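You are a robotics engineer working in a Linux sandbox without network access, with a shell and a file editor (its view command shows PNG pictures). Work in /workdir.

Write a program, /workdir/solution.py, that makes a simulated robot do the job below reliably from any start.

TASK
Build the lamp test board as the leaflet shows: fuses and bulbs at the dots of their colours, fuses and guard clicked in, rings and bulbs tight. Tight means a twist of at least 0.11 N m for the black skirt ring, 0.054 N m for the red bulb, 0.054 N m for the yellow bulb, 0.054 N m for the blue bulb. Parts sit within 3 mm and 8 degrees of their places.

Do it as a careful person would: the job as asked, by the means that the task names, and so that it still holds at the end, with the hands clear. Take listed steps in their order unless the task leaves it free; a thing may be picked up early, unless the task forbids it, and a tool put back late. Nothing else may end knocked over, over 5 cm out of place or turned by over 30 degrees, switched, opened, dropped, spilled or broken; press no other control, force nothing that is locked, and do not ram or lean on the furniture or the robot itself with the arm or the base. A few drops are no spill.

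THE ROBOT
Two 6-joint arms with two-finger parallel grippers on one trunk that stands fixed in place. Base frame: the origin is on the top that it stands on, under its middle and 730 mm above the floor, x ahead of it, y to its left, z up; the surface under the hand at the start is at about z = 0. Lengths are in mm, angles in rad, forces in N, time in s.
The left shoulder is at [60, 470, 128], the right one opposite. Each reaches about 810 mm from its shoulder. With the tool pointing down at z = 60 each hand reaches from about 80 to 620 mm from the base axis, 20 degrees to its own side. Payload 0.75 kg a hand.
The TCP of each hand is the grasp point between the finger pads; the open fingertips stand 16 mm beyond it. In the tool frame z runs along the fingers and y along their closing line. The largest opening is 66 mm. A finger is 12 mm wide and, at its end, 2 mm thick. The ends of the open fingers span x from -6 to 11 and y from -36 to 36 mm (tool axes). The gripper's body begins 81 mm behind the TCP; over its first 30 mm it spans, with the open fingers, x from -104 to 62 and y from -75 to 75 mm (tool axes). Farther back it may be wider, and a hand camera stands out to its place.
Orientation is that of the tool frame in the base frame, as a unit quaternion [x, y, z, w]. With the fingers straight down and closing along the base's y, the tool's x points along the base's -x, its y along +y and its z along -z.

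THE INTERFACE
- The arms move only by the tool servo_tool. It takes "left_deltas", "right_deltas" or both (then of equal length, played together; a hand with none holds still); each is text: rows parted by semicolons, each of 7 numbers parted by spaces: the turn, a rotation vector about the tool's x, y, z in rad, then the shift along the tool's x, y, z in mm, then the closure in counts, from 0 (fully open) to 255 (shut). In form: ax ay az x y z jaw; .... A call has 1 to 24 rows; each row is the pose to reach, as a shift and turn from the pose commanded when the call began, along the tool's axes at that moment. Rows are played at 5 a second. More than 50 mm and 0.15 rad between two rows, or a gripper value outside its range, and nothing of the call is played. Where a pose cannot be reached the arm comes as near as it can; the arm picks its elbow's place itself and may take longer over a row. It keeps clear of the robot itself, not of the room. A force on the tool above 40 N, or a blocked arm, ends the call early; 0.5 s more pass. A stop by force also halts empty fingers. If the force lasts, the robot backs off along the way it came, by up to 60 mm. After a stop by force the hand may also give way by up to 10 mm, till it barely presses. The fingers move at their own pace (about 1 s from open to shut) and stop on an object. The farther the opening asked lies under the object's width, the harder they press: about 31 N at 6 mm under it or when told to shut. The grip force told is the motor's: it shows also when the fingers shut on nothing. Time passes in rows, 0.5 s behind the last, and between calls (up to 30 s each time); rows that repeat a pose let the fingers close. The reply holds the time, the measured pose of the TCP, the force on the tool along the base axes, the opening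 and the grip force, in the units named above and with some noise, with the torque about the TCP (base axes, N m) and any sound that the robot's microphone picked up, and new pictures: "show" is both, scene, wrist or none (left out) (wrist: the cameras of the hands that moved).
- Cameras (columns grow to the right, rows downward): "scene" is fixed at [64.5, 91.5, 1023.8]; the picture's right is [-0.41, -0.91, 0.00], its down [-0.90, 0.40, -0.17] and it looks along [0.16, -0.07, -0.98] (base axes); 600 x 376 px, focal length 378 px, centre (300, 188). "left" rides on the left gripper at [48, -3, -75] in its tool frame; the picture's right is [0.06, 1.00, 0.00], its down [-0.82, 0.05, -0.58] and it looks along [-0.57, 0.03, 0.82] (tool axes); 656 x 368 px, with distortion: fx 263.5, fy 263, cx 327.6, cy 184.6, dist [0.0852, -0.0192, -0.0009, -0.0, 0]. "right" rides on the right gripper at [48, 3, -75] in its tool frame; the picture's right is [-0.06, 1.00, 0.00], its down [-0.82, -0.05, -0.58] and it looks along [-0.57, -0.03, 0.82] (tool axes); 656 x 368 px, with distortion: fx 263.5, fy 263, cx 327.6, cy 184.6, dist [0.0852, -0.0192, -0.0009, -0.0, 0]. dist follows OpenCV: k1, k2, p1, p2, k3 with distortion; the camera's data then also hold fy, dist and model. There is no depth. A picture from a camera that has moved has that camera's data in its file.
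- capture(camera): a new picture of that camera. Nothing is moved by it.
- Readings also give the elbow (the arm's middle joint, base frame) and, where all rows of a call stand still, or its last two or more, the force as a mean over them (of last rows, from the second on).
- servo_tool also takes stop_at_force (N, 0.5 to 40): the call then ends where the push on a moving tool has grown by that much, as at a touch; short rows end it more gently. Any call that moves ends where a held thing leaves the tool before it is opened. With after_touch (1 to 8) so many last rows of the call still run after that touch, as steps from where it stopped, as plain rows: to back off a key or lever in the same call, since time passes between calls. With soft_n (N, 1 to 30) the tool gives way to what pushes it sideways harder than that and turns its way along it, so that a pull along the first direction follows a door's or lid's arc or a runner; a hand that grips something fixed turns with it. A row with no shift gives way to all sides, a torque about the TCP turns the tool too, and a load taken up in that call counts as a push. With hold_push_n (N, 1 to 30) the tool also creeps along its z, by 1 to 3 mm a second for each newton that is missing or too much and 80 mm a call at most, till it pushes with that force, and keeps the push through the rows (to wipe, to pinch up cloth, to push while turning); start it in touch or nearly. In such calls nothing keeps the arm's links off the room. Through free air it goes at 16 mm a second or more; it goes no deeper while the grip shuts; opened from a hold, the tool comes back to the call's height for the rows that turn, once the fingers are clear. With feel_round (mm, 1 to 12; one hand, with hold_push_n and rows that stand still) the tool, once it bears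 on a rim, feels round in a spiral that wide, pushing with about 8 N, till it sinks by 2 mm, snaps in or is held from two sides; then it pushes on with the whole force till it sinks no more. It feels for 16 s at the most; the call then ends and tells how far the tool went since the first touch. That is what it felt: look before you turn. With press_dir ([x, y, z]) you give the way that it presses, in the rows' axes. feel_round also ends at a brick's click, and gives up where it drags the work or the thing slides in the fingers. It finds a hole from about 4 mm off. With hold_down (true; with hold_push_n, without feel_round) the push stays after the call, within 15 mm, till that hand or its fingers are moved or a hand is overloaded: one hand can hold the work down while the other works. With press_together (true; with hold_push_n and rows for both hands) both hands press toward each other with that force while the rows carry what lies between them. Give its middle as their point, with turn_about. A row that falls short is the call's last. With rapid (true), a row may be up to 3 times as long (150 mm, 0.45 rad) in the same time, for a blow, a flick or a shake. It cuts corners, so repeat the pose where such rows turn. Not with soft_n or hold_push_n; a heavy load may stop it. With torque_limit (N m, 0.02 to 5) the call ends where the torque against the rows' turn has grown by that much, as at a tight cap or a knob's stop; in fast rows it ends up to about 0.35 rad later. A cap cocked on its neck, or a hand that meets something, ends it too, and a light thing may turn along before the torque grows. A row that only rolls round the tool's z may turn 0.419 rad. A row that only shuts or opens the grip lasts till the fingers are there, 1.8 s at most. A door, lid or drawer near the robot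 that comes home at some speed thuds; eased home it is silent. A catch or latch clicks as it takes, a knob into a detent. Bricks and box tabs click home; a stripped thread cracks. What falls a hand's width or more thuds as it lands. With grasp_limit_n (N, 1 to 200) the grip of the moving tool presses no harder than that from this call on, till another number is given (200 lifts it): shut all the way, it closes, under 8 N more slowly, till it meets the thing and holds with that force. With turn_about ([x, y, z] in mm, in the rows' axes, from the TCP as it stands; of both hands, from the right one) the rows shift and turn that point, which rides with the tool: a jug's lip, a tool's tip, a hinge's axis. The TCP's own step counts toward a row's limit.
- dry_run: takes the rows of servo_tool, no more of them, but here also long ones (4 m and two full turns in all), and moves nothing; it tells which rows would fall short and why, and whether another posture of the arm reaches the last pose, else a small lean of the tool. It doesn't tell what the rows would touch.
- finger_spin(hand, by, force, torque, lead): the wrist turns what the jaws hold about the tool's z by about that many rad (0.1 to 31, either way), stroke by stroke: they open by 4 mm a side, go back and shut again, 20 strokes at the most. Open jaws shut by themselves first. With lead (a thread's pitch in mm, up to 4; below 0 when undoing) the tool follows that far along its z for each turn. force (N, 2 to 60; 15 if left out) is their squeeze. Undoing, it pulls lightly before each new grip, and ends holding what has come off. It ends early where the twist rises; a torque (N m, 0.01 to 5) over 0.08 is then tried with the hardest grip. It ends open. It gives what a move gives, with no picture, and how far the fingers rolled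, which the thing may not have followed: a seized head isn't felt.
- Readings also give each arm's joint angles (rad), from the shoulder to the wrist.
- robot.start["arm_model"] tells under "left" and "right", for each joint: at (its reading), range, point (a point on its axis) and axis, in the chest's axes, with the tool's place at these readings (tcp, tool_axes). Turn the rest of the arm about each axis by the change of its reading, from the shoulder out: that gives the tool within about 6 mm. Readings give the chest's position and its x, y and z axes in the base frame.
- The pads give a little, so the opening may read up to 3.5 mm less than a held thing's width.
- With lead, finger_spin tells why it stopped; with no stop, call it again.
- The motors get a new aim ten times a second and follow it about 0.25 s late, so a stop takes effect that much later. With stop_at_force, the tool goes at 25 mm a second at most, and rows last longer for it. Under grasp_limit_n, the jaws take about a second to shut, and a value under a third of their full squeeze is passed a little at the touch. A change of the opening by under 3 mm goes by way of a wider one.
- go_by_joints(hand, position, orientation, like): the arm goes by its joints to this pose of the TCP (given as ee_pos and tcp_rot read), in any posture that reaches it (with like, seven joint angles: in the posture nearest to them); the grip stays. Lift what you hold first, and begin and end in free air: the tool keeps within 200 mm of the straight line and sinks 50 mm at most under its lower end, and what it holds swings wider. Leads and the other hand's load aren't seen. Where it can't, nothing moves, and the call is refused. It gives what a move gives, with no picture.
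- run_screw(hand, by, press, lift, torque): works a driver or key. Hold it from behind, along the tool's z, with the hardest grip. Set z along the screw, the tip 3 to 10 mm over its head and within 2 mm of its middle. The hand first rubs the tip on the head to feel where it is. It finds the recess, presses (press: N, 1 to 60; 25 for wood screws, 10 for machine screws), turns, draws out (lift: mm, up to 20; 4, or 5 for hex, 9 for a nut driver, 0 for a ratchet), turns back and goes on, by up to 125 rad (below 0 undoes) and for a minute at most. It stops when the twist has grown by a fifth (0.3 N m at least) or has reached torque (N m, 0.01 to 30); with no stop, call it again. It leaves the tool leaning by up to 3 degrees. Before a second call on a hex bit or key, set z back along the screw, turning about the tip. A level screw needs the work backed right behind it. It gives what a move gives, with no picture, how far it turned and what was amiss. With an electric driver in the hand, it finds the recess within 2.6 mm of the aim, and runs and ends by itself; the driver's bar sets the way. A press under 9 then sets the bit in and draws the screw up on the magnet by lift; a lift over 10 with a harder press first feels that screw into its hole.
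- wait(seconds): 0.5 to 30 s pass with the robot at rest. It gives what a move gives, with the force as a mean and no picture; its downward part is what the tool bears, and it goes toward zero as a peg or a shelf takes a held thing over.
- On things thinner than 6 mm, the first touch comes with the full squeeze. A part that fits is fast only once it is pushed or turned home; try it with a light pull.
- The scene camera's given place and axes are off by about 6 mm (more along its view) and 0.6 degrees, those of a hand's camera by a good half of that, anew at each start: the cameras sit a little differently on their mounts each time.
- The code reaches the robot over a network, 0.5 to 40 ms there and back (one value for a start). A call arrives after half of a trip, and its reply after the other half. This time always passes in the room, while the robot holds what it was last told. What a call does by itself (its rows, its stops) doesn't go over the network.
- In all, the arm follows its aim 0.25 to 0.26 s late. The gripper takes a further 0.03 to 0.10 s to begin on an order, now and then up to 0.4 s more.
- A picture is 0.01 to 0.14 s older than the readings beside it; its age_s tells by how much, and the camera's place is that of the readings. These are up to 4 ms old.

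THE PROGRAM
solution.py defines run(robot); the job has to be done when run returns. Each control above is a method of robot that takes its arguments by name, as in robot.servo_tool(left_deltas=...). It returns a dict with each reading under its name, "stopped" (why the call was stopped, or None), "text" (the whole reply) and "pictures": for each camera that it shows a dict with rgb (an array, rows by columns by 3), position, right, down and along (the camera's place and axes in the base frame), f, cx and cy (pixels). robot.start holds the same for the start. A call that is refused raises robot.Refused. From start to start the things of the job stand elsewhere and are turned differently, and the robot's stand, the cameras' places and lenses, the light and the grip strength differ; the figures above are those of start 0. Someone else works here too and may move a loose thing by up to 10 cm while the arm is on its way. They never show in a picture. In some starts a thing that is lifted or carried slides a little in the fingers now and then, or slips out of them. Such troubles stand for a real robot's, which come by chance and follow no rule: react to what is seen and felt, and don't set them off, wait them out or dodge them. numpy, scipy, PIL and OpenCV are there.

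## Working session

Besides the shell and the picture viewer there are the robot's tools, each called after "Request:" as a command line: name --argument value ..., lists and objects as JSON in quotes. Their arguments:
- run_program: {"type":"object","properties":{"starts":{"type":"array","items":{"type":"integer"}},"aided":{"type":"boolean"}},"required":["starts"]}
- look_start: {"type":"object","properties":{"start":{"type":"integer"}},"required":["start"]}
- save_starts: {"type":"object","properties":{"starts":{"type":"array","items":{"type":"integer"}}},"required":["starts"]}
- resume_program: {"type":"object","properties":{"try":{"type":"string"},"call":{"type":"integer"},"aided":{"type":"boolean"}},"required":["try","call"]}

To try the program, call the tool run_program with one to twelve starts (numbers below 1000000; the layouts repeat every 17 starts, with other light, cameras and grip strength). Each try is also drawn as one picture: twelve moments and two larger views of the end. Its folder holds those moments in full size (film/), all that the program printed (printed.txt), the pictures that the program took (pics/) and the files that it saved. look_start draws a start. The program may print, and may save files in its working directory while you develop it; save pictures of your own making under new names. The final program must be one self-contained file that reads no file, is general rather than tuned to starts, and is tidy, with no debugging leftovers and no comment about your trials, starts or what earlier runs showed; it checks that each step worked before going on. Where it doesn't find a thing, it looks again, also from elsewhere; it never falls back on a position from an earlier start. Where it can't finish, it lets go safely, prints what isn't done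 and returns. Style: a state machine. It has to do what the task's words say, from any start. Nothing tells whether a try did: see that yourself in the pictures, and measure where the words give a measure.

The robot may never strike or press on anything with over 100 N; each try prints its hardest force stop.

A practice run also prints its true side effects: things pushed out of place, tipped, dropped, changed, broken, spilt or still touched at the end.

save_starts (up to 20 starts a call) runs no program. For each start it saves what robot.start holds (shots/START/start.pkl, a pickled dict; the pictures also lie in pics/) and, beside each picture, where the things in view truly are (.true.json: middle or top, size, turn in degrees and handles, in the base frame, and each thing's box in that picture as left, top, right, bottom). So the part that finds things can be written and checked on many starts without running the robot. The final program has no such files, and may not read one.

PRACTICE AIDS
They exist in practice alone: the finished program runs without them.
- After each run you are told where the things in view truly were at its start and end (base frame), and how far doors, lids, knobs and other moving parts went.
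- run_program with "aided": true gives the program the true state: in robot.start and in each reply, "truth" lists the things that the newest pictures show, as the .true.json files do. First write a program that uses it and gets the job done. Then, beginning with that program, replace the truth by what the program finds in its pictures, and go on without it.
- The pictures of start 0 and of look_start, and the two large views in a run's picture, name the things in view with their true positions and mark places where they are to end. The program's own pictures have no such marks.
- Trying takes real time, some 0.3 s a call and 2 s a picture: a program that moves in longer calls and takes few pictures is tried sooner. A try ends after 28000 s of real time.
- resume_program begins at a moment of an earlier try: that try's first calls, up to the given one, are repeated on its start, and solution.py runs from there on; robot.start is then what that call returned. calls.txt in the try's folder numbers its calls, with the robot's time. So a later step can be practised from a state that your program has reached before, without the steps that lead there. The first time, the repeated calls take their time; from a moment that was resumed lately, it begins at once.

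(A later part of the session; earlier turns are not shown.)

```bash
cd /workdir && cat src/j_job.py | head -520
```

```text
from i_plan import *

# ---------------------------------------------------------------- the job

NUDGES = ((0, 0), (0, 0), (0, 0), (1, 0), (-1, 0), (0, 1), (0, -1))  # mm, for the tries at putting a part in
MOST_TRIES, MOST_TROUBLES, MOST_TOWS = 16, 40, 4
TOWING_LAG = 11.0  # mm by which the soft arm trails its aim under the base's friction
SLOW = 0.04  # rad a row: the wrist overshoots a stop by about a row, and slipping fingers shove the lamp aside


class Seat:
    """The place of one part on the base."""

    def __init__(self, kind, x, y, name):
        self.kind, self.name = kind, name
        self.pose = shift(x, y, kind.seat_height)
        self.done, self.tries = False, 0


def leaflet():
    """The steps of the leaflet in their order, each as a list of seats."""
    fuses, bulbs = [Fuse(colour) for colour in COLOURS], [Bulb(colour) for colour in COLOURS]
    steps = [[Seat(fuse, (i - 1) * FUSE_STEP, FUSE_Y, fuse.name) for i, fuse in enumerate(fuses)],
             [Seat(Guard(), 0, FUSE_Y, "guard")]]
    for kinds in ([Foot()] * 3, [Shell()] * 3, [Ring()] * 3, bulbs):
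        steps.append([Seat(kind, (i - 1) * LAMP_STEP, LAMP_Y, f"{kind.name} at the {COLOURS[i]} dot") for i, kind in enumerate(kinds)])
    return steps


class Job:
    """The state machine. Each state is a method that returns the next one."""

    def __init__(self, robot):
        self.steps = leaflet()
        self.seats = [seat for step in self.steps for seat in step]
        self.station = Station(robot, [Part(seat.kind) for seat in self.seats])
        self.barred, self.doubted, self.troubles, self.tows = [], [], 0, 0
        self.seat = self.part = self.plan = self.arm = self.sweep = None
        self.grip = None  # the pose of the held part in the tool's axes
        self.goal = None  # where the part is to go, as the last picture showed it
        self.lost_at = None
        self.drifts, self.snaps, self.tamped = [], 0, False
        self.turned, self.stalls = 0.0, 0

    def run(self, state=None):
        state = state or self.survey
        while state is not None:
            #D on_state(self, state)
            try:
                state = state()
            except (Trouble, self.station.robot.Refused) as trouble:
                #D log('TROUBLE', trouble)
                self.troubles += 1
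                state = self.recover if self.troubles < MOST_TROUBLES and state != self.finish else self.report

    @property
    def kind(self):
        return self.seat.kind

    @property
    def load(self):
        return None if self.grip is None else apply(self.grip, self.kind.corners)

    def holds(self):
        return abs(self.arm.width - self.kind.width + 1) < 3

    def clicked(self):
        return self.arm.snaps > self.snaps

    # -------- finding things

    def survey(self):
        station = self.station
        for spots in (SURVEY, SECOND_SURVEY):
            for arm, goal in station.rounds(spots):
                station.survey_from(arm, goal)
            if station.sightings:
                station.study_board()
                #D event('calibrated', offsets=[a.offsets for a in self.station.arms], mounts=[a.mount for a in self.station.arms], board=self.station.board)
                return self.take_stock
        return self.finish

    def take_stock(self):
        station = self.station
        for kind in sorted(dict.fromkeys(seat.kind for seat in self.seats[::-1]), key=lambda kind: isinstance(kind, Guard)):
            station.take_stock(kind, [view for _, view in station.views], kind.seek)
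        station.chart()
        return self.tow_base

    def tow_base(self):
        """Draws the bare base away from where no arm has room to work on it."""
        station = self.station
        self.tows += 1
        if self.tows > MOST_TOWS or awkwardness(station.arms, station.board) < 5 * self.tows:
            return self.choose
        tow = Tow(station)
        #D log('TOW', awkwardness(station.arms, station.board), tow.way, tow.arm.name, lp(tow.tool))
        if not tow.way.any():
            return self.choose
        arm = self.arm = tow.arm
        arm.jaw = opening = 2 * BLOCK_HALF[1] + 14
        station.travel(arm, raised(tow.tool, 40))
        arm.line_up(tow.tool, 4.0, 1.0)
        arm.sink(tow.tool, 2)
        arm.set_jaw(0)
        arm.rest()
        #D state(arm, 'closed', tow.tool)
        if abs(arm.width - 2 * BLOCK_HALF[1]) < 4:
            grip = inverse(arm.tool) @ station.board
            arm.move(shift(*tow.way + TOWING_LAG * unit(tow.way)) @ arm.tool, 8.0)
            arm.rest()
            station.move_board(arm.tool @ grip)
        #D state(arm, 'towed', shift(*tow.way) @ tow.tool)
        arm.set_jaw(opening)
        arm.move(raised(arm.tool, 40), 20.0)
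        return self.find_base

    def lookouts(self, place, arms=None):
        """Arms and poses from which to look for a thing: first over its last place, then all round."""
        station = self.station
        near = [] if place is None else [(self.arm, station.viewpoint(self.arm, place, 280, roll)) for roll in (0.0, 2.0, -2.0)]
        return [(arm, goal) for arm, goal in near + station.rounds(SURVEY + SECOND_SURVEY, arms) if goal is not None]

    def search(self):
        station = self.station
        for arm, goal in self.lookouts(self.lost_at):
            arm.jaw = OPEN
            station.take_stock(self.kind, [station.look_from(arm, goal)], self.kind.seek_fallen, self.doubted)
            if self.part.pose is not None:
                station.chart()
                break
        else:
            self.doubted = []
            self.seat.tries += 5
        self.lost_at = None
        return self.choose

    def find_base(self):
        station = self.station
        on_board = [apply(inverse(station.board) @ part.pose, part.kind.corners) for part in station.parts if part.seat]
        for arm, goal in self.lookouts(station.board[:3, 3], [self.arm]):
            station.travel(arm, goal, self.load)
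            view = station.look(arm)
            held = [] if self.grip is None else [apply(arm.tool, self.load)]
            fit = find_board(view, lambda board: view.hidden_with(held + [apply(board, body) for body in on_board]))
            if fit is not None:
                station.move_board(view.camera @ fit.local)
                return self.go_on
        return self.finish

    def see_seat(self, view):
        """The seat's pose as a picture shows it, or None if the base is not where it was."""
        held = [] if self.grip is None else [apply(self.arm.tool, self.load)]
        board = self.station.see_board(view, self.seat.pose[:3, 3], held)
        return None if board is None else board @ self.seat.pose

    def see_held(self, view, above=-np.inf):
        arm, fits = self.arm, []
        for spread, reaches in ((self.kind.held_spread, (12, 4, 2.5)), ([5, 1, 5, 0.02, 0.25, 0.15], (26, 10, 4, 2.5))):
            fits.append(self.kind.fit(view, arm.tool @ self.grip, np.array(spread), reaches, axes=arm.tool[:3, :3], above=above))
            if fits[0].support > 0.75:
                break
        fit = fits[-1] if fits[-1].support > fits[0].support + 0.08 else fits[0]
        #D log('  held', fit.score, fit.support, fits.index(fit), fit.values[:3], np.degrees(fit.values[3:]), 'handle', apply(inverse(arm.tool) @ fit.pose, self.kind.handle))
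        if fit.support > 0.6:
            self.grip = inverse(arm.tool) @ fit.pose

    # -------- taking a part to its seat

    def choose(self):
        station = self.station
        seats = next((step for step in ([seat for seat in step if not seat.done] for step in self.steps) if step), None)
        if seats is None:
            return self.finish
        options = []
        for kind in dict.fromkeys(seat.kind for seat in seats):
            like_seats = sorted((seat for seat in seats if seat.kind is kind), key=lambda seat: (station.board @ seat.pose)[1, 3])
            parts = sorted((part for part in station.parts if part.kind is kind and part.seat is None),
                           key=lambda part: 0.0 if part.pose is None else part.pose[1, 3])
            options += [(Plan() if part.pose is None else Planner(station, part, station.board @ seat.pose, self.barred).plan(),
                         seat, part) for seat, part in zip(like_seats, parts)]
        self.plan, self.seat, self.part = min(options, key=lambda option: option[0].cost)
        self.seat.tries += 1
        if self.seat.tries > MOST_TRIES:
            return self.finish
        if self.plan.arm is None:
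            self.part.pose, self.barred = None, []
            return self.search
        self.arm = self.plan.arm
        #D log('PLAN', self.seat.name, self.plan.cost, self.arm.name, self.plan.final, lp(self.plan.source), lp(self.plan.target), lp(self.plan.grip))
        return self.size_up if self.stance_unknown() else self.approach

    def stance_unknown(self):
        return self.kind.stances is not None and length((self.part.middle - self.part.sized_up_at)[:2]) > 5 + self.seat.tries

    def size_up(self):
        """Looks at a bulb from three sides, since from above its ball hides which way it points."""
        kind, part, middles, votes = self.kind, self.part, [], 0.0
        for view in self.station.side_views(self.arm, part):
            fit = kind.refit(view, part.pose, view.hidden)
            if fit.score > 0.55:
                middles.append(apply(fit.pose, kind.middle))
                votes = votes + kind.votes(view, middles[-1])
            #D log('  sized', fit.score, np.max(votes), np.degrees(turn_vector(kind.stances[np.argmax(votes)])), truth_error(kind, fit.pose))
            if len(middles) == 3:
                break
        part.sized_up_at = np.mean(middles or [part.middle], 0)
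        part.pose = kind.standing(part.sized_up_at, votes, part.pose[:3, 2])
        self.seat.tries -= 0.75
        return self.choose

    def rise_over(self, T, tool):
        """How far the tool must rise for its fingers to hover over the part in this pose."""
        return apply(T, self.kind.corners)[:, 2].max() + FINGER_END + HOVER - tool[2, 3]

    def approach(self):
        station, arm, kind, plan = self.station, self.arm, self.kind, self.plan
        station.make_way_for(arm)
        for T in (plan.target, plan.source):
            tool = T @ inverse(plan.grip)
            if not arm.can_take([arm.solve(raised(tool, height)) for height in (50, 25, -4)]).all():
                self.barred.append((arm, tool))
                self.seat.tries -= 0.75
                return self.choose
        arm.jaw = opening_for(kind)
        station.travel(arm, raised(tool, self.rise_over(plan.source, tool)))
        view = station.look(arm)
        fit = kind.refit(view, plan.source, view.hidden)
        #D log('  seen', fit.score, fit.share, lp(inverse(plan.source) @ fit.pose), truth_error(kind, fit.pose))
        if fit.score < 0.7 - 0.01 * self.seat.tries:
            self.lost_at, self.part.pose = self.part.middle, None
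            self.doubted.append(self.lost_at)
            return self.search
        self.part.pose = kind.turned_like(fit.pose, plan.source)
        step = pose_step(inverse(plan.source) @ self.part.pose)
        if length(step[:3]) > 10 or length(step[3:]) > 0.3:
            return self.choose
        plan.source = self.part.pose
        return self.grasp

    def grasp(self):
        arm = self.arm
        tool = self.part.pose @ inverse(self.plan.grip)
        arm.line_up(tool, 3.0, 1.0)
        for _ in range(3):
            arm.sink(tool)
            arm.rest()
            if arm.tool[2, 3] < tool[2, 3] + 1.5:
                break
        grip = inverse(arm.tool) @ self.part.pose
        #D state(arm, 'grasp', tool)
        arm.set_jaw(0)
        #D state(arm, 'closed', tool)
        if not self.holds():
            self.part.wedged = arm.width > self.kind.width and bool(self.kind.end_grips())
            self.barred.append((arm, tool))
            raise Trouble(f"the fingers missed the {self.kind.name}")
        self.grip, self.part.pose, self.part.wedged, self.part.sized_up_at = grip, None, False, np.inf
        self.drifts, self.snaps, self.tamped, self.turned, self.stalls = [], arm.snaps, False, 0.0, 0
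        arm.move(raised(arm.tool, max(42 - apply(arm.tool, self.load)[:, 2].min(), 25)), 20.0)
        return self.carry

    def carry(self):
        self.goal = self.plan.target
        self.station.travel(self.arm, raised(self.goal @ inverse(self.grip), self.kind.entry + HOVER), self.load)
        return self.aim

    def put_back(self):
        self.plan.target, self.plan.final, self.drifts = self.plan.source, False, []
        return self.carry

    def aim(self):
        station = self.station
        view = station.look(self.arm)
        if not self.holds():
            raise Trouble(f"the {self.kind.name} has left the fingers")
        self.see_held(view)
        if self.plan.final:
            turn_in_seat = inverse(station.board @ self.seat.pose) @ self.plan.target
            seat = self.see_seat(view)
            if seat is None:
                return self.find_base
            self.goal, self.plan.target = seat @ turn_in_seat, station.board @ self.seat.pose @ turn_in_seat
        return self.insert

    def insert(self):
        arm, kind = self.arm, self.kind
        nudge = np.r_[NUDGES[len(self.drifts)], 0] * (not kind.clicks) - sum(self.drifts) / (len(self.drifts) + 1)
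        gate = shift(*nudge) @ raised(self.goal @ inverse(self.grip), kind.entry)
        arm.line_up(gate, 5.0, 0.6 if self.plan.final else 1.5)
        #D state(arm, 'lined', self.goal @ inverse(self.grip), arm.aside(gate))
        arm.sink(gate, kind.entry + 3)
        #D state(arm, 'sunk', self.goal @ inverse(self.grip))
        if not self.plan.final:
            return self.release
        miss = pose_step(inverse(self.goal) @ arm.tool @ self.grip)
        if kind.clicks:
            if self.clicked() or miss[2] < 8 and abs(miss[0]) < kind.end_play:
                return self.press
        else:
            if miss[2] < 3 and (miss[2] > 1.5 or length(miss[:2]) > 1.5):
                self.see_held(self.station.look(arm), kind.sunk)
                miss = pose_step(inverse(self.goal) @ arm.tool @ self.grip)
                #D log('  again', miss[:3], np.degrees(miss[3:]), truth_on_board(self.seat))
            if miss[2] < 3 and length(miss[3:5]) < 0.09:
                return self.release
        self.drifts.append((arm.tool[:3, 3] - gate[:3, 3]) * [1, 1, 0])
        arm.rest()
        arm.move(raised(gate, HOVER), 20.0)
        return self.aim if len(self.drifts) < len(NUDGES) else self.put_back

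    def press_home(self, forces, lowest):
        """Presses harder and harder, till once more after the click or till the tool is too low."""
        arm = self.arm
        for force in forces:
            heard = self.clicked()
            arm.press(force)
            #D log(f'  press {force}', arm.tool[2, 3] - lowest, arm.force)
            if heard or arm.tool[2, 3] < lowest:
                return

    def press(self):
        self.press_home((12, 17, 22), (self.goal @ inverse(self.grip))[2, 3] - 2)
        return self.release

    def release(self):
        arm, part = self.arm, self.part
        arm.rest()
        part.pose, self.grip = arm.tool @ self.grip, None
        part.seat = self.seat if self.plan.final else None
        arm.set_jaw(opening_for(self.kind))
        arm.move(raised(arm.tool, self.rise_over(part.pose, arm.tool)), 20.0)
        return self.check if self.plan.final else self.choose

    # -------- checking and fastening

    def views_of_seat(self):
        station, arm = self.station, self.arm
        arm.jaw = OPEN
        place = (station.board @ self.seat.pose)[:3, 3]
        if length(arm.tool[:3, 3] - place) < 130:
            yield station.look(arm)
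        for roll in (1.3, -1.3, 0.0):
            goal = station.viewpoint(arm, place, 150, roll)
            if goal is not None:
                yield station.look_from(arm, goal)

    def miss_in(self, view, home):
        """The fit of the part near the pose in which it should sit, and its step from there."""
        fit = self.kind.fit(view, home, np.array([1, 1, 4, 0.03, 0.03, 0.1]), (14, 4, 2.5), above=self.kind.sunk)
        return fit, pose_step(inverse(home) @ fit.pose)

    def check(self):
        """Looks whether the part sits, if need be from several sides."""
        kind, part, fits = self.kind, self.part, []
        sunk = kind.thread.advance(self.turned) if kind.thread else 0.0
        for view in self.views_of_seat():
            seat = self.see_seat(view)
            if seat is None:
                continue
            self.goal = seat
            fit, miss = self.miss_in(view, raised(seat, -sunk))
            #D log('RESULT', self.seat.name, fit.score, miss[:3], np.degrees(miss[3:]), truth_on_board(self.seat))
            if fit.score > 0.55 and length(miss[:2]) < 3 and abs(miss[2]) < 2.8 and length(miss[3:5]) < 0.09:
                part.pose = raised(self.station.board @ self.seat.pose, -sunk)
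                if kind.clicks and not self.clicked() and not self.tamped:
                    return self.tamp
                return self.reach_round if kind.thread else self.tick_off
            fits.append(kind.refit(view, fit.pose, view.hidden))
        if not fits:
            return self.find_base
        best = max(fits, key=lambda fit: fit.score)
        if kind.clicks and self.clicked():
            return self.tick_off
        if self.turned > 0.5 and length(apply(best.pose, kind.middle) - apply(self.goal, kind.middle)) < 12:
            return self.reach_round
        if kind.clicks and not self.tamped and length((best.pose - self.goal)[:2, 3]) < 1.5:
            return self.tamp
        part.seat, part.pose, self.lost_at = None, best.pose if best.score > 0.45 else None, self.goal[:3, 3]
        return self.search if part.pose is None else self.choose

    def tamp(self):
        """Presses a part that has not clicked with the tips of the shut fingers."""
        arm = self.arm
        self.tamped = True
        tool = self.plan.target @ inverse(self.plan.grip)
        top = apply(self.goal, self.kind.corners[:, 2].max() * Z)
        tool[:3, 3] = top - tool[:3, :3] @ (3.6, 0, FINGER_END)
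        arm.jaw = self.kind.width * 0.3
        self.station.travel(arm, raised(tool, HOVER))
        arm.line_up(raised(tool, 5), 5.0, 0.6)
        arm.sink(raised(tool, 5), 7)
        self.press_home((14, 22, 30), tool[2, 3] - 3)
        arm.rest()
        arm.move(raised(tool, HOVER), 20.0)
        return self.check

    def screwing_pose(self, roll=None):
        kind = self.kind
        return self.sweep.tool_at(apply(self.goal, kind.handle) + (kind.depth - kind.thread.advance(self.turned)) * Z, roll)

    def reach_round(self):
        """Brings a hand that has room to turn over the part that is to be screwed on."""
        station, sweeps = self.station, []
        for arm in sorted(station.arms, key=lambda arm: length(self.part.middle - arm.chain.shoulder)):
            station.make_way_for(arm)
            sweeps.append(Sweep(station, arm, self.part))
            if sweeps[-1].span > 1:
                break
        self.sweep = max(sweeps, key=lambda sweep: sweep.span)
        #D log('SWEEP', self.sweep.arm.name, self.sweep.first, self.sweep.span)
        if self.sweep.span == 0:
            return self.finish
        self.arm = self.sweep.arm
        self.arm.jaw = OPEN
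        tool = self.screwing_pose()
        station.travel(self.arm, raised(tool, self.rise_over(self.part.pose, tool)))
        self.goal = self.see_seat(station.look(self.arm))
        return self.find_base if self.goal is None else self.screw

    def take_hold(self, roll):
        """Turns the open fingers to the begin of a stroke and shuts them, less hard than would turn the base."""
        arm, tool = self.arm, self.screwing_pose(roll)
        arm.trim(pose(arm.tool[:3, :3], np.r_[tool[:2, 3], arm.tool[2, 3]]), 2.0)
        arm.roll(roll * arm.chain.sense, 0.4)
        if abs(arm.tool[2, 3] - tool[2, 3]) > 3:
            arm.line_up(tool, 0.0, 1.0)
        arm.trim(pose(tool[:3, :3], np.r_[tool[:2, 3], arm.tool[2, 3]]), 1.0)
        arm.jaw = self.kind.width + 6
        arm.rest()
        arm.set_jaw(0, self.kind.thread.squeeze * (1 + 0.1 * self.stalls))
        if not self.holds():
            raise Trouble(f"the fingers missed the {self.kind.name}")

    def let_go(self):
        self.arm.set_jaw(OPEN)
        self.arm.rest()
        self.arm.fix_aim()

    def lift_off(self):
        self.let_go()
        self.arm.move(raised(self.arm.tool, self.rise_over(self.part.pose, self.arm.tool)), 20.0)

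    def stroke_left(self):
        return self.sweep.first + self.sweep.span - self.arm.aim[5] * self.arm.chain.sense

    def twist_by(self, angle, pace, **options):
        """Turns the held part clockwise by so many rad a row; tells whether the twist stopped it."""
        arm = self.arm
        begin = arm.q[5]
        stalled = arm.roll(arm.aim[5] + angle * arm.chain.sense, pace, **options)
        self.turned += (arm.q[5] - begin) * arm.chain.sense
        #D state(arm, 'rolled', self.screwing_pose(), f'by {angle:.2f} turned {self.turned * 100:.0f} tw {arm.twist * 1000:.0f}', stalled)
        return stalled

    def screw(self):
        """One brisk stroke with a little push, which ends shortly before the thread does."""
        thread = self.kind.thread
        self.take_hold(self.sweep.first)
        self.arm.play([self.arm.sinking_aim(0.007)])
        brisk = min(thread.angle - 0.4 - self.turned, self.sweep.span)
        if brisk > 0.1 and self.stalls == 0 and self.twist_by(brisk, 0.3, torque_limit=thread.limit):
            return self.start_over
        if self.stroke_left() > 0.5 or brisk <= 0.1:
            return self.tighten
        self.let_go()
        return self.screw

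    def tighten(self):
        """Turns slowly till the twist stops the wrist twice at the same place."""
        arm, thread = self.arm, self.kind.thread
        centre = arm.tool[:2, 3]
        if self.twist_by(min(0.8, self.stroke_left()), SLOW, torque_limit=thread.limit):
            self.twist_by(-SLOW, SLOW)
            if self.twist_by(0.25, SLOW, torque_limit=thread.limit):
                self.twist_by(2 * SLOW, SLOW)
                self.twist_by(-SLOW / 2 - thread.play / 2, SLOW)
                self.lift_off()
                return self.check_tight
        slipping = length(arm.tool[:2, 3] - centre) > 3 or self.turned > thread.angle + 2 * np.pi * (1 + self.stalls)
        self.twist_by(-SLOW, SLOW)
        if slipping:
            return self.start_over
        if self.stroke_left() > 0.5:
            return self.tighten
        self.let_go()
        return self.screw

    def start_over(self):
        """Lets go of a part on which the fingers have slipped, since that may have shifted the base."""
        self.stalls += 1
        self.lift_off()
        return self.check if self.stalls < 6 else self.finish

    def check_tight(self):
        """A part that is tight too early and stands too high is cocked."""
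        thread, arm = self.kind.thread, self.arm
        view = self.station.look(arm)
        seat = self.see_seat(view)
        if seat is None:
            return self.find_base
        fit, miss = self.miss_in(view, raised(seat, -thread.advance(np.inf)))
        #D log('TIGHT', self.seat.name, f'{self.turned * 100:.0f}', fit.score, miss[:3], truth_on_board(self.seat))
        if self.turned < thread.angle - 0.8 and miss[2] > 1.2:
            return self.unscrew
        self.part.pose = raised(self.station.board @ self.seat.pose, -thread.advance(np.inf))
        return self.tick_off

    def unscrew(self):
        """One stroke back, till a cocked part is free again."""
        self.take_hold(self.sweep.first + self.sweep.span)
        self.twist_by(-min(self.turned + 1, self.sweep.span), 0.3)
        if self.turned > -0.5:
            self.let_go()
            return self.unscrew
        self.turned = 0.0
        return self.start_over

    def tick_off(self):
        self.seat.done = True
```

```bash
cd /workdir && sed -n 520,570p src/j_job.py && cat src/c_arm.py
```

```text
        self.seat.done = True
        self.barred, self.doubted = [], []
        return self.choose

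    # -------- trouble and the end

    def recover(self):
        """After a stop, a miss or a slip: gets the hand clear and goes on from what still holds."""
        arm = self.arm
        if arm is None:
            return self.survey if self.station.board is None else self.choose
        if self.grip is not None and self.holds():
            arm.retreat(30)
            self.barred.append((arm, self.plan.target @ inverse(self.plan.grip)))
            return self.carry if len(self.barred) % 3 else self.put_back
        dropped = self.grip is not None
        if dropped:
            self.lost_at, self.grip = arm.tool[:3, 3] * [1, 1, 0], None
        if arm.jaw == 0:
            arm.set_jaw(min(arm.width + 17, OPEN))
        arm.retreat(np.clip(SAFE_HEIGHT + 20 - arm.tool[2, 3], 10, 70))
        return self.search if dropped else self.go_on

    def go_on(self):
        """Takes the job up again after a break."""
        if self.part is None:
            return self.tow_base
        if self.grip is not None:
            return self.put_back
        return self.check if self.part.seat and not self.seat.done else self.choose

    def finish(self):
        if self.grip is not None:
            self.seat.tries = MOST_TRIES
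            return self.put_back
        for arm in sorted(self.station.arms, key=lambda arm: arm is not self.arm):
            self.station.park(arm)
        return self.report

    def report(self):
        undone = [seat.name for seat in self.seats if not seat.done]
        print("Not done: " + ", ".join(undone) if undone else "The lamp test board is built.")
        return None


def run(robot):
    Job(robot).run()
from b_view import *

# ---------------------------------------------------------------- the arms

JOINTS = [0, 1, 3, 4, 5, 6]
OPEN = 66.0
FINGER_END = 16.0
STIFFNESS = np.array([43.0, 265.0, 227.0, 10.0, 37.0, 10.0]) * 1000  # N mm per rad
FRICTION = np.array([5.0, 12.0, 9.0, 1.5, 2.0, 4.5]) / 1000  # rad by which a moving joint trails its aim
SLIDING, TOUCH = 0.011, 0.014  # the shoulder's lead that lets it sink, and that on top of it for a light push
ROLL = np.eye(6)[5]
ROW_SHIFT, ROW_TURN, ROWS_A_CALL = 40.0, 0.125, 21


class Trouble(Exception):
    """A step did not go as planned."""


class Chain:
    """The geometry of one arm."""

    def __init__(self, model, chest):
        at, points, axes = (np.array(model[key], float)[JOINTS] for key in ("at", "point", "axis"))
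        self.limits = np.array(model["range"], float)[JOINTS]
        self.shoulder = points[1] + np.round(chest)
        self.sense = np.sign(axes[0, 2])
        upper = turn(-Y * at[1]) @ turn(-axes[0] * at[0]) @ (points[2] - points[1])
        self.upper = upper * [1, 0, 1]
        self.fore = length(points[4] - points[2])
        self.hand = length(model["tcp"] - points[4])

    def frames(self, q):
        """The tool's pose, and a point on each joint's axis with that axis."""
        links = (0 * Z, self.upper, self.fore * Z, 0 * Z, 0 * Z, self.hand * Z)
        roll = self.sense * Z
        R, place, points, axes = np.eye(3), self.shoulder, [], []
        for angle, axis, link in zip(q, (roll, Y, Y, roll, Y, roll), links):
            points.append(place)
            axes.append(R @ axis)
            R = R @ turn(axis * angle)
            place = place + R @ link
        return pose(R, place), np.array(points), np.array(axes)

    def tool(self, q):
        return self.frames(q)[0]

    def jacobian(self, q):
        T, points, axes = self.frames(q)
        return np.vstack([np.cross(axes, T[:3, 3] - points).T, axes.T])

    def solve(self, T, margin=None):
        """Joint angles of a tool pose; with a margin, None unless they keep that far from their limits."""
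        wrist = T[:3, 3] - self.hand * T[:3, 2] - self.shoulder
        span, upper = length(wrist), length(self.upper)
        cosine = (span ** 2 - upper ** 2 - self.fore ** 2) / (2 * upper * self.fore)
        bend = np.arccos(np.clip(cosine, -1, 1))
        crook = np.arctan2(self.upper[0], self.upper[2])
        lift = np.arctan2(self.fore * np.sin(bend), upper + self.fore * np.cos(bend))
        waist = heading(wrist)
        shoulder = np.arctan2(length(wrist[:2]), wrist[2]) - lift - crook
        R = (turn(Z * waist) @ turn(Y * (shoulder + bend + crook))).T @ T[:3, :3]
        q = np.array([waist, shoulder, bend + crook, np.arctan2(R[1, 2], R[0, 2]),
                      np.arccos(np.clip(R[2, 2], -1, 1)), np.arctan2(R[2, 1], -R[2, 0])])
        q[[0, 3, 5]] *= self.sense
        if margin is None:
            return q
        free = np.all(q > self.limits[:, 0] + margin) and np.all(q < self.limits[:, 1] - margin)
        return q if free and bend > 0.25 + margin and q[4] > 0.2 + margin and abs(q[3]) < 1.9 else None

    def sag(self, q):
        """How far each joint's aim lies from the joint under the arm's own weight."""
        elbow = (turn(Y * q[1]) @ self.upper)[0]
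        fore = self.fore * np.sin(q[1] + q[2])
        return np.array([0, -0.0572 * elbow - 0.0242 * fore, -0.036 * fore, 0, 0, 0]) / 1000


class Arm:
    """One arm with its gripper. Poses are true ones: the joints' zero offsets are allowed for."""

    def __init__(self, robot, name):
        start = robot.start
        self.robot, self.name = robot, name
        self.chain = Chain(start["arm_model"][name], start["chest position"])
        self.side = np.sign(self.chain.shoulder[1])
        self.offsets = np.zeros(6)
        self.jaw, self.snaps = OPEN, 0
        self.take(start)
        self.told_mount = inverse(self.chain.tool(self.q)) @ View(start["pictures"][name]).told
        self.mount = self.told_mount
        self.lose_aim()

    def take(self, reply):
        def reading(key):
            return reply[f"{self.name}_{key}"]

        q = np.array(reading("joint angles"))[JOINTS]
        T, rotation = self.chain.tool(q), Rotation.from_quat(reading("tcp_rot")).as_matrix()
        miss = np.r_[reading("ee_pos") - T[:3, 3], turn_vector(rotation @ T[:3, :3].T), np.zeros(6)]
        trust = np.repeat([1 / 0.06, 1 / 0.0007, 1 / 0.0006, 1 / 0.0006], 3)
        slopes = np.vstack([self.chain.jacobian(q), np.eye(6)]) * trust[:, None]
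        self.q = q + np.linalg.lstsq(slopes, miss * trust, rcond=None)[0]
        self.width, self.grip = reading("width"), reading("grip_force")
        self.force, self.twist = np.array(reading("ft_force")), float(reading("torque") @ rotation[:, 2])
        self.stopped = reply.get("stopped")
        self.snaps += any(line.startswith("heard") and ("snap" in line or "click" in line) for line in reply["text"].splitlines())

    def lose_aim(self):
        """The commanded pose is no longer known exactly."""
        self.aim = self.q + self.chain.sag(self.q)
        self.way = np.zeros(6)
        self.aim_known = False

    def fix_aim(self):
        """In free air: commands the pose outright, so that it is known again."""
        if self.aim_known:
            return
        aim = self.q + self.chain.sag(self.q)
        T = self.chain.tool(aim)
        try:
            reply = self.robot.go_by_joints(hand=self.name, position=T[:3, 3].tolist(), like=np.insert(aim, 2, 0).tolist(),
                                            orientation=Rotation.from_matrix(T[:3, :3]).as_quat().tolist())
        except self.robot.Refused:
            return
        self.take(reply)
        self.aim, self.aim_known = aim, not reply["stopped"]

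    @property
    def tool(self):
        return self.chain.tool(self.q + self.offsets)

    def camera_at(self, q):
        return self.chain.tool(q + self.offsets) @ self.mount

    def solve(self, T, margin=None):
        """Motor angles of a true tool pose."""
        q = self.chain.solve(T, margin)
        if q is None:
            return None
        q = q - self.offsets
        return q if margin is None else self.chain.solve(self.chain.tool(q), margin)

    def rows(self, aims):
        origin = inverse(self.chain.tool(self.aim))
        closure = int(np.clip(round((OPEN - self.jaw) / 0.26), 0, 255))
        rows, last = [], np.zeros(3)
        for aim in aims:
            step = pose_step(origin @ self.chain.tool(aim))
            last = min(step[3:], step[3:] - 2 * np.pi * unit(step[3:]), key=lambda vector: length(vector - last))
            rows.append(" ".join(f"{v:.5f}" for v in (*last, *step[:3])) + f" {closure}")
        return ";".join(rows)

    def play(self, aims, **options):
        """Plays joint aims as rows."""
        rows, last = [], self.aim
        for aim in aims:
            step = pose_step(inverse(self.chain.tool(last)) @ self.chain.tool(aim))
            count = 1 + int(max(length(step[:3]) / 47, length(step[3:]) / (0.143 if length(step[:5]) > 1e-6 else 0.41)))
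            rows += [last + (aim - last) * (k + 1) / count for k in range(count)]
            last = aim
        for first in range(0, len(rows), ROWS_A_CALL):
            part = rows[first:first + ROWS_A_CALL]
            reply = self.robot.servo_tool(**{f"{self.name}_deltas": self.rows(part)}, **options)
            self.take(reply)
            self.aim = part[-1]
            if reply["stopped"] or "out of reach" in reply["text"]:
                self.lose_aim()
                raise Trouble(f"the {self.name} arm stopped: {reply['stopped'] or 'it cannot get there'}")
        return reply

    def follow(self, path):
        """Takes the motors through these angles, with aims that lead by the sag and the friction."""
        lead, last, begin = self.aim - self.q - self.chain.sag(self.q), self.q, self.q
        way, aims = self.way, []
        for q in path:
            step = q - last
            toward = np.sign(step) * FRICTION * 0.85 - lead
            turning = (np.sign(step) != way) & (toward * step > 0)
            lead = lead + np.clip(toward, *np.outer([-1, 1], np.abs(step) * np.where(turning, 12.0, 0.03)))
            way = np.where(np.sign(step) == way, way, 0)
            aims.append(q + self.chain.sag(q) + lead)
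            last = q
        self.play(aims)
        moved = (self.q - begin) * np.sign(step) > 0.0015
        self.way = np.where(moved & (lead * step > 0), np.sign(step), 0)

    def between(self, first, last, share):
        """Motor angles part of the way along a straight line of the tool, which rolls the way its joint allows."""
        a, b = self.chain.tool(first), self.chain.tool(last)
        lean = turn(turn_vector(turn_onto(a[:3, 2], b[:3, 2])) * share)
        q = self.chain.solve(pose(lean @ a[:3, :3], a[:3, 3] + (b[:3, 3] - a[:3, 3]) * share))
        q[5] = first[5] + (last[5] - first[5]) * share
        return np.clip(q, *(self.chain.limits + (0.025, -0.025)).T)

    def straight(self, first, last, pace=ROW_SHIFT):
        """Motor angles, row by row, on the straight way between two postures, easing in and out."""
        a, b = self.chain.tool(first), self.chain.tool(last)
        distance = length(b[:3, 3] - a[:3, 3])
        poses = [self.chain.tool(self.between(first, last, share)) for share in np.linspace(0, 1, 5)]
        angle = sum(length(pose_step(inverse(p) @ n)[3:]) for p, n in zip(poses, poses[1:]))
        count = max(1, int(np.ceil(max(1.3 * distance / pace, 1.1 * angle / ROW_TURN) + min(distance / 8, 2.0))))
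        speed = np.minimum(np.minimum(np.arange(count) + 1, 0.6 * (count - np.arange(count))), np.clip(count / 4, 1.5, 3))
        return [self.between(first, last, share) for share in np.cumsum(speed) / speed.sum()]

    def move(self, goal, pace=ROW_SHIFT):
        self.follow(self.straight(self.q, self.solve(goal), pace))

    @property
    def home(self):
        """A posture that is far from all limits."""
        return self.solve(pointing_down((260, 250 * self.side, 200), -0.8 * self.side))

    def retreat(self, rise):
        """Lifts the tool. Where the arm cannot go straight up, it also makes for home."""
        for share in (0, 0.15, 0.4):
            with contextlib.suppress(Trouble):
                return self.follow(self.straight(self.q, self.between(self.solve(raised(self.tool, rise)), self.home, share), 20.0))
        raise Trouble(f"the {self.name} arm is stuck")

    def can_take(self, postures):
        """Asks the robot which of these neighbouring postures the arm can take without meeting the robot itself."""
        way = [self.between(self.aim, self.home, 0.5), self.home, self.between(self.home, postures[0], 0.5)]
        reply = self.robot.dry_run(**{f"{self.name}_deltas": self.rows(way + list(postures))})
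        short = re.search(r"fall short: row ([\d, ]+)", reply["text"])
        #D if short: log('  dry', reply['text'])
        rows = [int(row) for row in re.findall(r"\d+", short[1])] if short else []
        return np.array([len(way) + index + 1 not in rows for index in range(len(postures))])

    def wrist_trim(self, aside):
        """The turn of the wrist, which has the least friction, that shifts the tool sideways by this much."""
        trim = np.linalg.lstsq(self.chain.jacobian(self.q + self.offsets)[:3, 3:5], aside, rcond=0.2)[0]
        return np.r_[0, 0, 0, trim, trim[0] * -np.cos(self.q[4])]

    def shoulder_way(self):
        """How the tool moves for each rad that the shoulder alone lowers it."""
        return self.chain.jacobian(self.q + self.offsets)[:3, 1]

    def aside(self, goal):
        """How far beside a goal the shoulder alone would lower the tool."""
        miss, way = goal[:3, 3] - self.tool[:3, 3], self.shoulder_way()
        return miss - way * miss[2] / way[2]

    def resting_aim(self):
        """The aim with which the shoulder and the elbow stick where they are."""
        return np.r_[self.aim[0], (self.q + self.chain.sag(self.q))[1:3], self.aim[3:]]

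    def sinking_aim(self, lead):
        """The aim with which the shoulder sinks by this angle or pushes, while the elbow is only braced."""
        return self.resting_aim() + [0, SLIDING + lead, 0.4 * lead, 0, 0, 0]

    def trim(self, goal, within):
        """Trims the wrist till the shoulder would lower the tool onto the goal. Tiny steps need a leap of the roll."""
        for _ in range(7):
            miss, twist = self.aside(goal), pose_step(inverse(self.tool) @ goal)[5] * self.chain.sense
            if length(miss) <= within and abs(twist) < 0.014 * within:
                return
            aim = self.resting_aim() + 0.8 * (self.wrist_trim(miss) + twist * ROLL)
            self.play([aim - np.copysign(0.04, self.q[5]) * ROLL, aim, aim])

    def line_up(self, goal, above, within):
        """Brings the tool so far above a goal that the shoulder alone can do the rest."""
        q = self.solve(goal)
        way = self.chain.jacobian(q + self.offsets)[:3, 1]
        self.follow(self.straight(self.q, q + np.eye(6)[1] * above / way[2], 25.0))
        self.trim(goal, within)

    def sink(self, gate, depth=0.0):
        """Lowers the tool through a pose and so far beyond it, or till it rests on something with a light push.

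        Only the shoulder is driven, as that shoves nothing aside; the wrist makes up for its arc afterwards.
        """
        extra, made_up = 0.0, 0.0
        for _ in range(10):
            before, way = self.tool[2, 3], self.shoulder_way()
            beyond = gate[2, 3] - before
            if beyond > depth - 0.9:
                return
            lead = min((beyond - depth) / way[2] + extra, TOUCH)
            trim = self.wrist_trim(way * [1, 1, 0] / way[2] * max(beyond - made_up, 0))
            made_up = max(beyond, made_up)
            self.play([self.sinking_aim(share * lead) + trim for share in (0.5, 1)])
            if before - self.tool[2, 3] < 0.7:
                if lead == TOUCH:
                    return
                extra += 0.004

    def rest(self):
        """Takes the push off the tool where it stands."""
        self.play([self.q + self.chain.sag(self.q)])
        self.way = np.zeros(6)

    def press(self, force):
        """Pushes straight down on what the tool rests on."""
        lead = self.chain.jacobian(self.q + self.offsets)[2] * -force / STIFFNESS
        aim = self.q + self.chain.sag(self.q) + lead + np.eye(6)[1] * SLIDING * 0.6
        self.play([(self.aim + aim) / 2, aim, aim])

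    def set_jaw(self, opening, squeeze=200):
        self.jaw = opening
        self.play([self.aim], grasp_limit_n=squeeze)

    def roll(self, angle, pace, **options):
        """Turns the last joint alone to this angle, by so many rad a row; tells whether the torque stopped it."""
        count = int(abs(angle - self.aim[5]) / pace) + 1
        try:
            self.play(list(np.linspace(self.aim, np.r_[self.aim[:5], angle], count + 1)[1:]), **options)
        except Trouble:
            if "torque" not in (self.stopped or ""):
                raise
            self.aim = self.q
        return bool(self.stopped)
```

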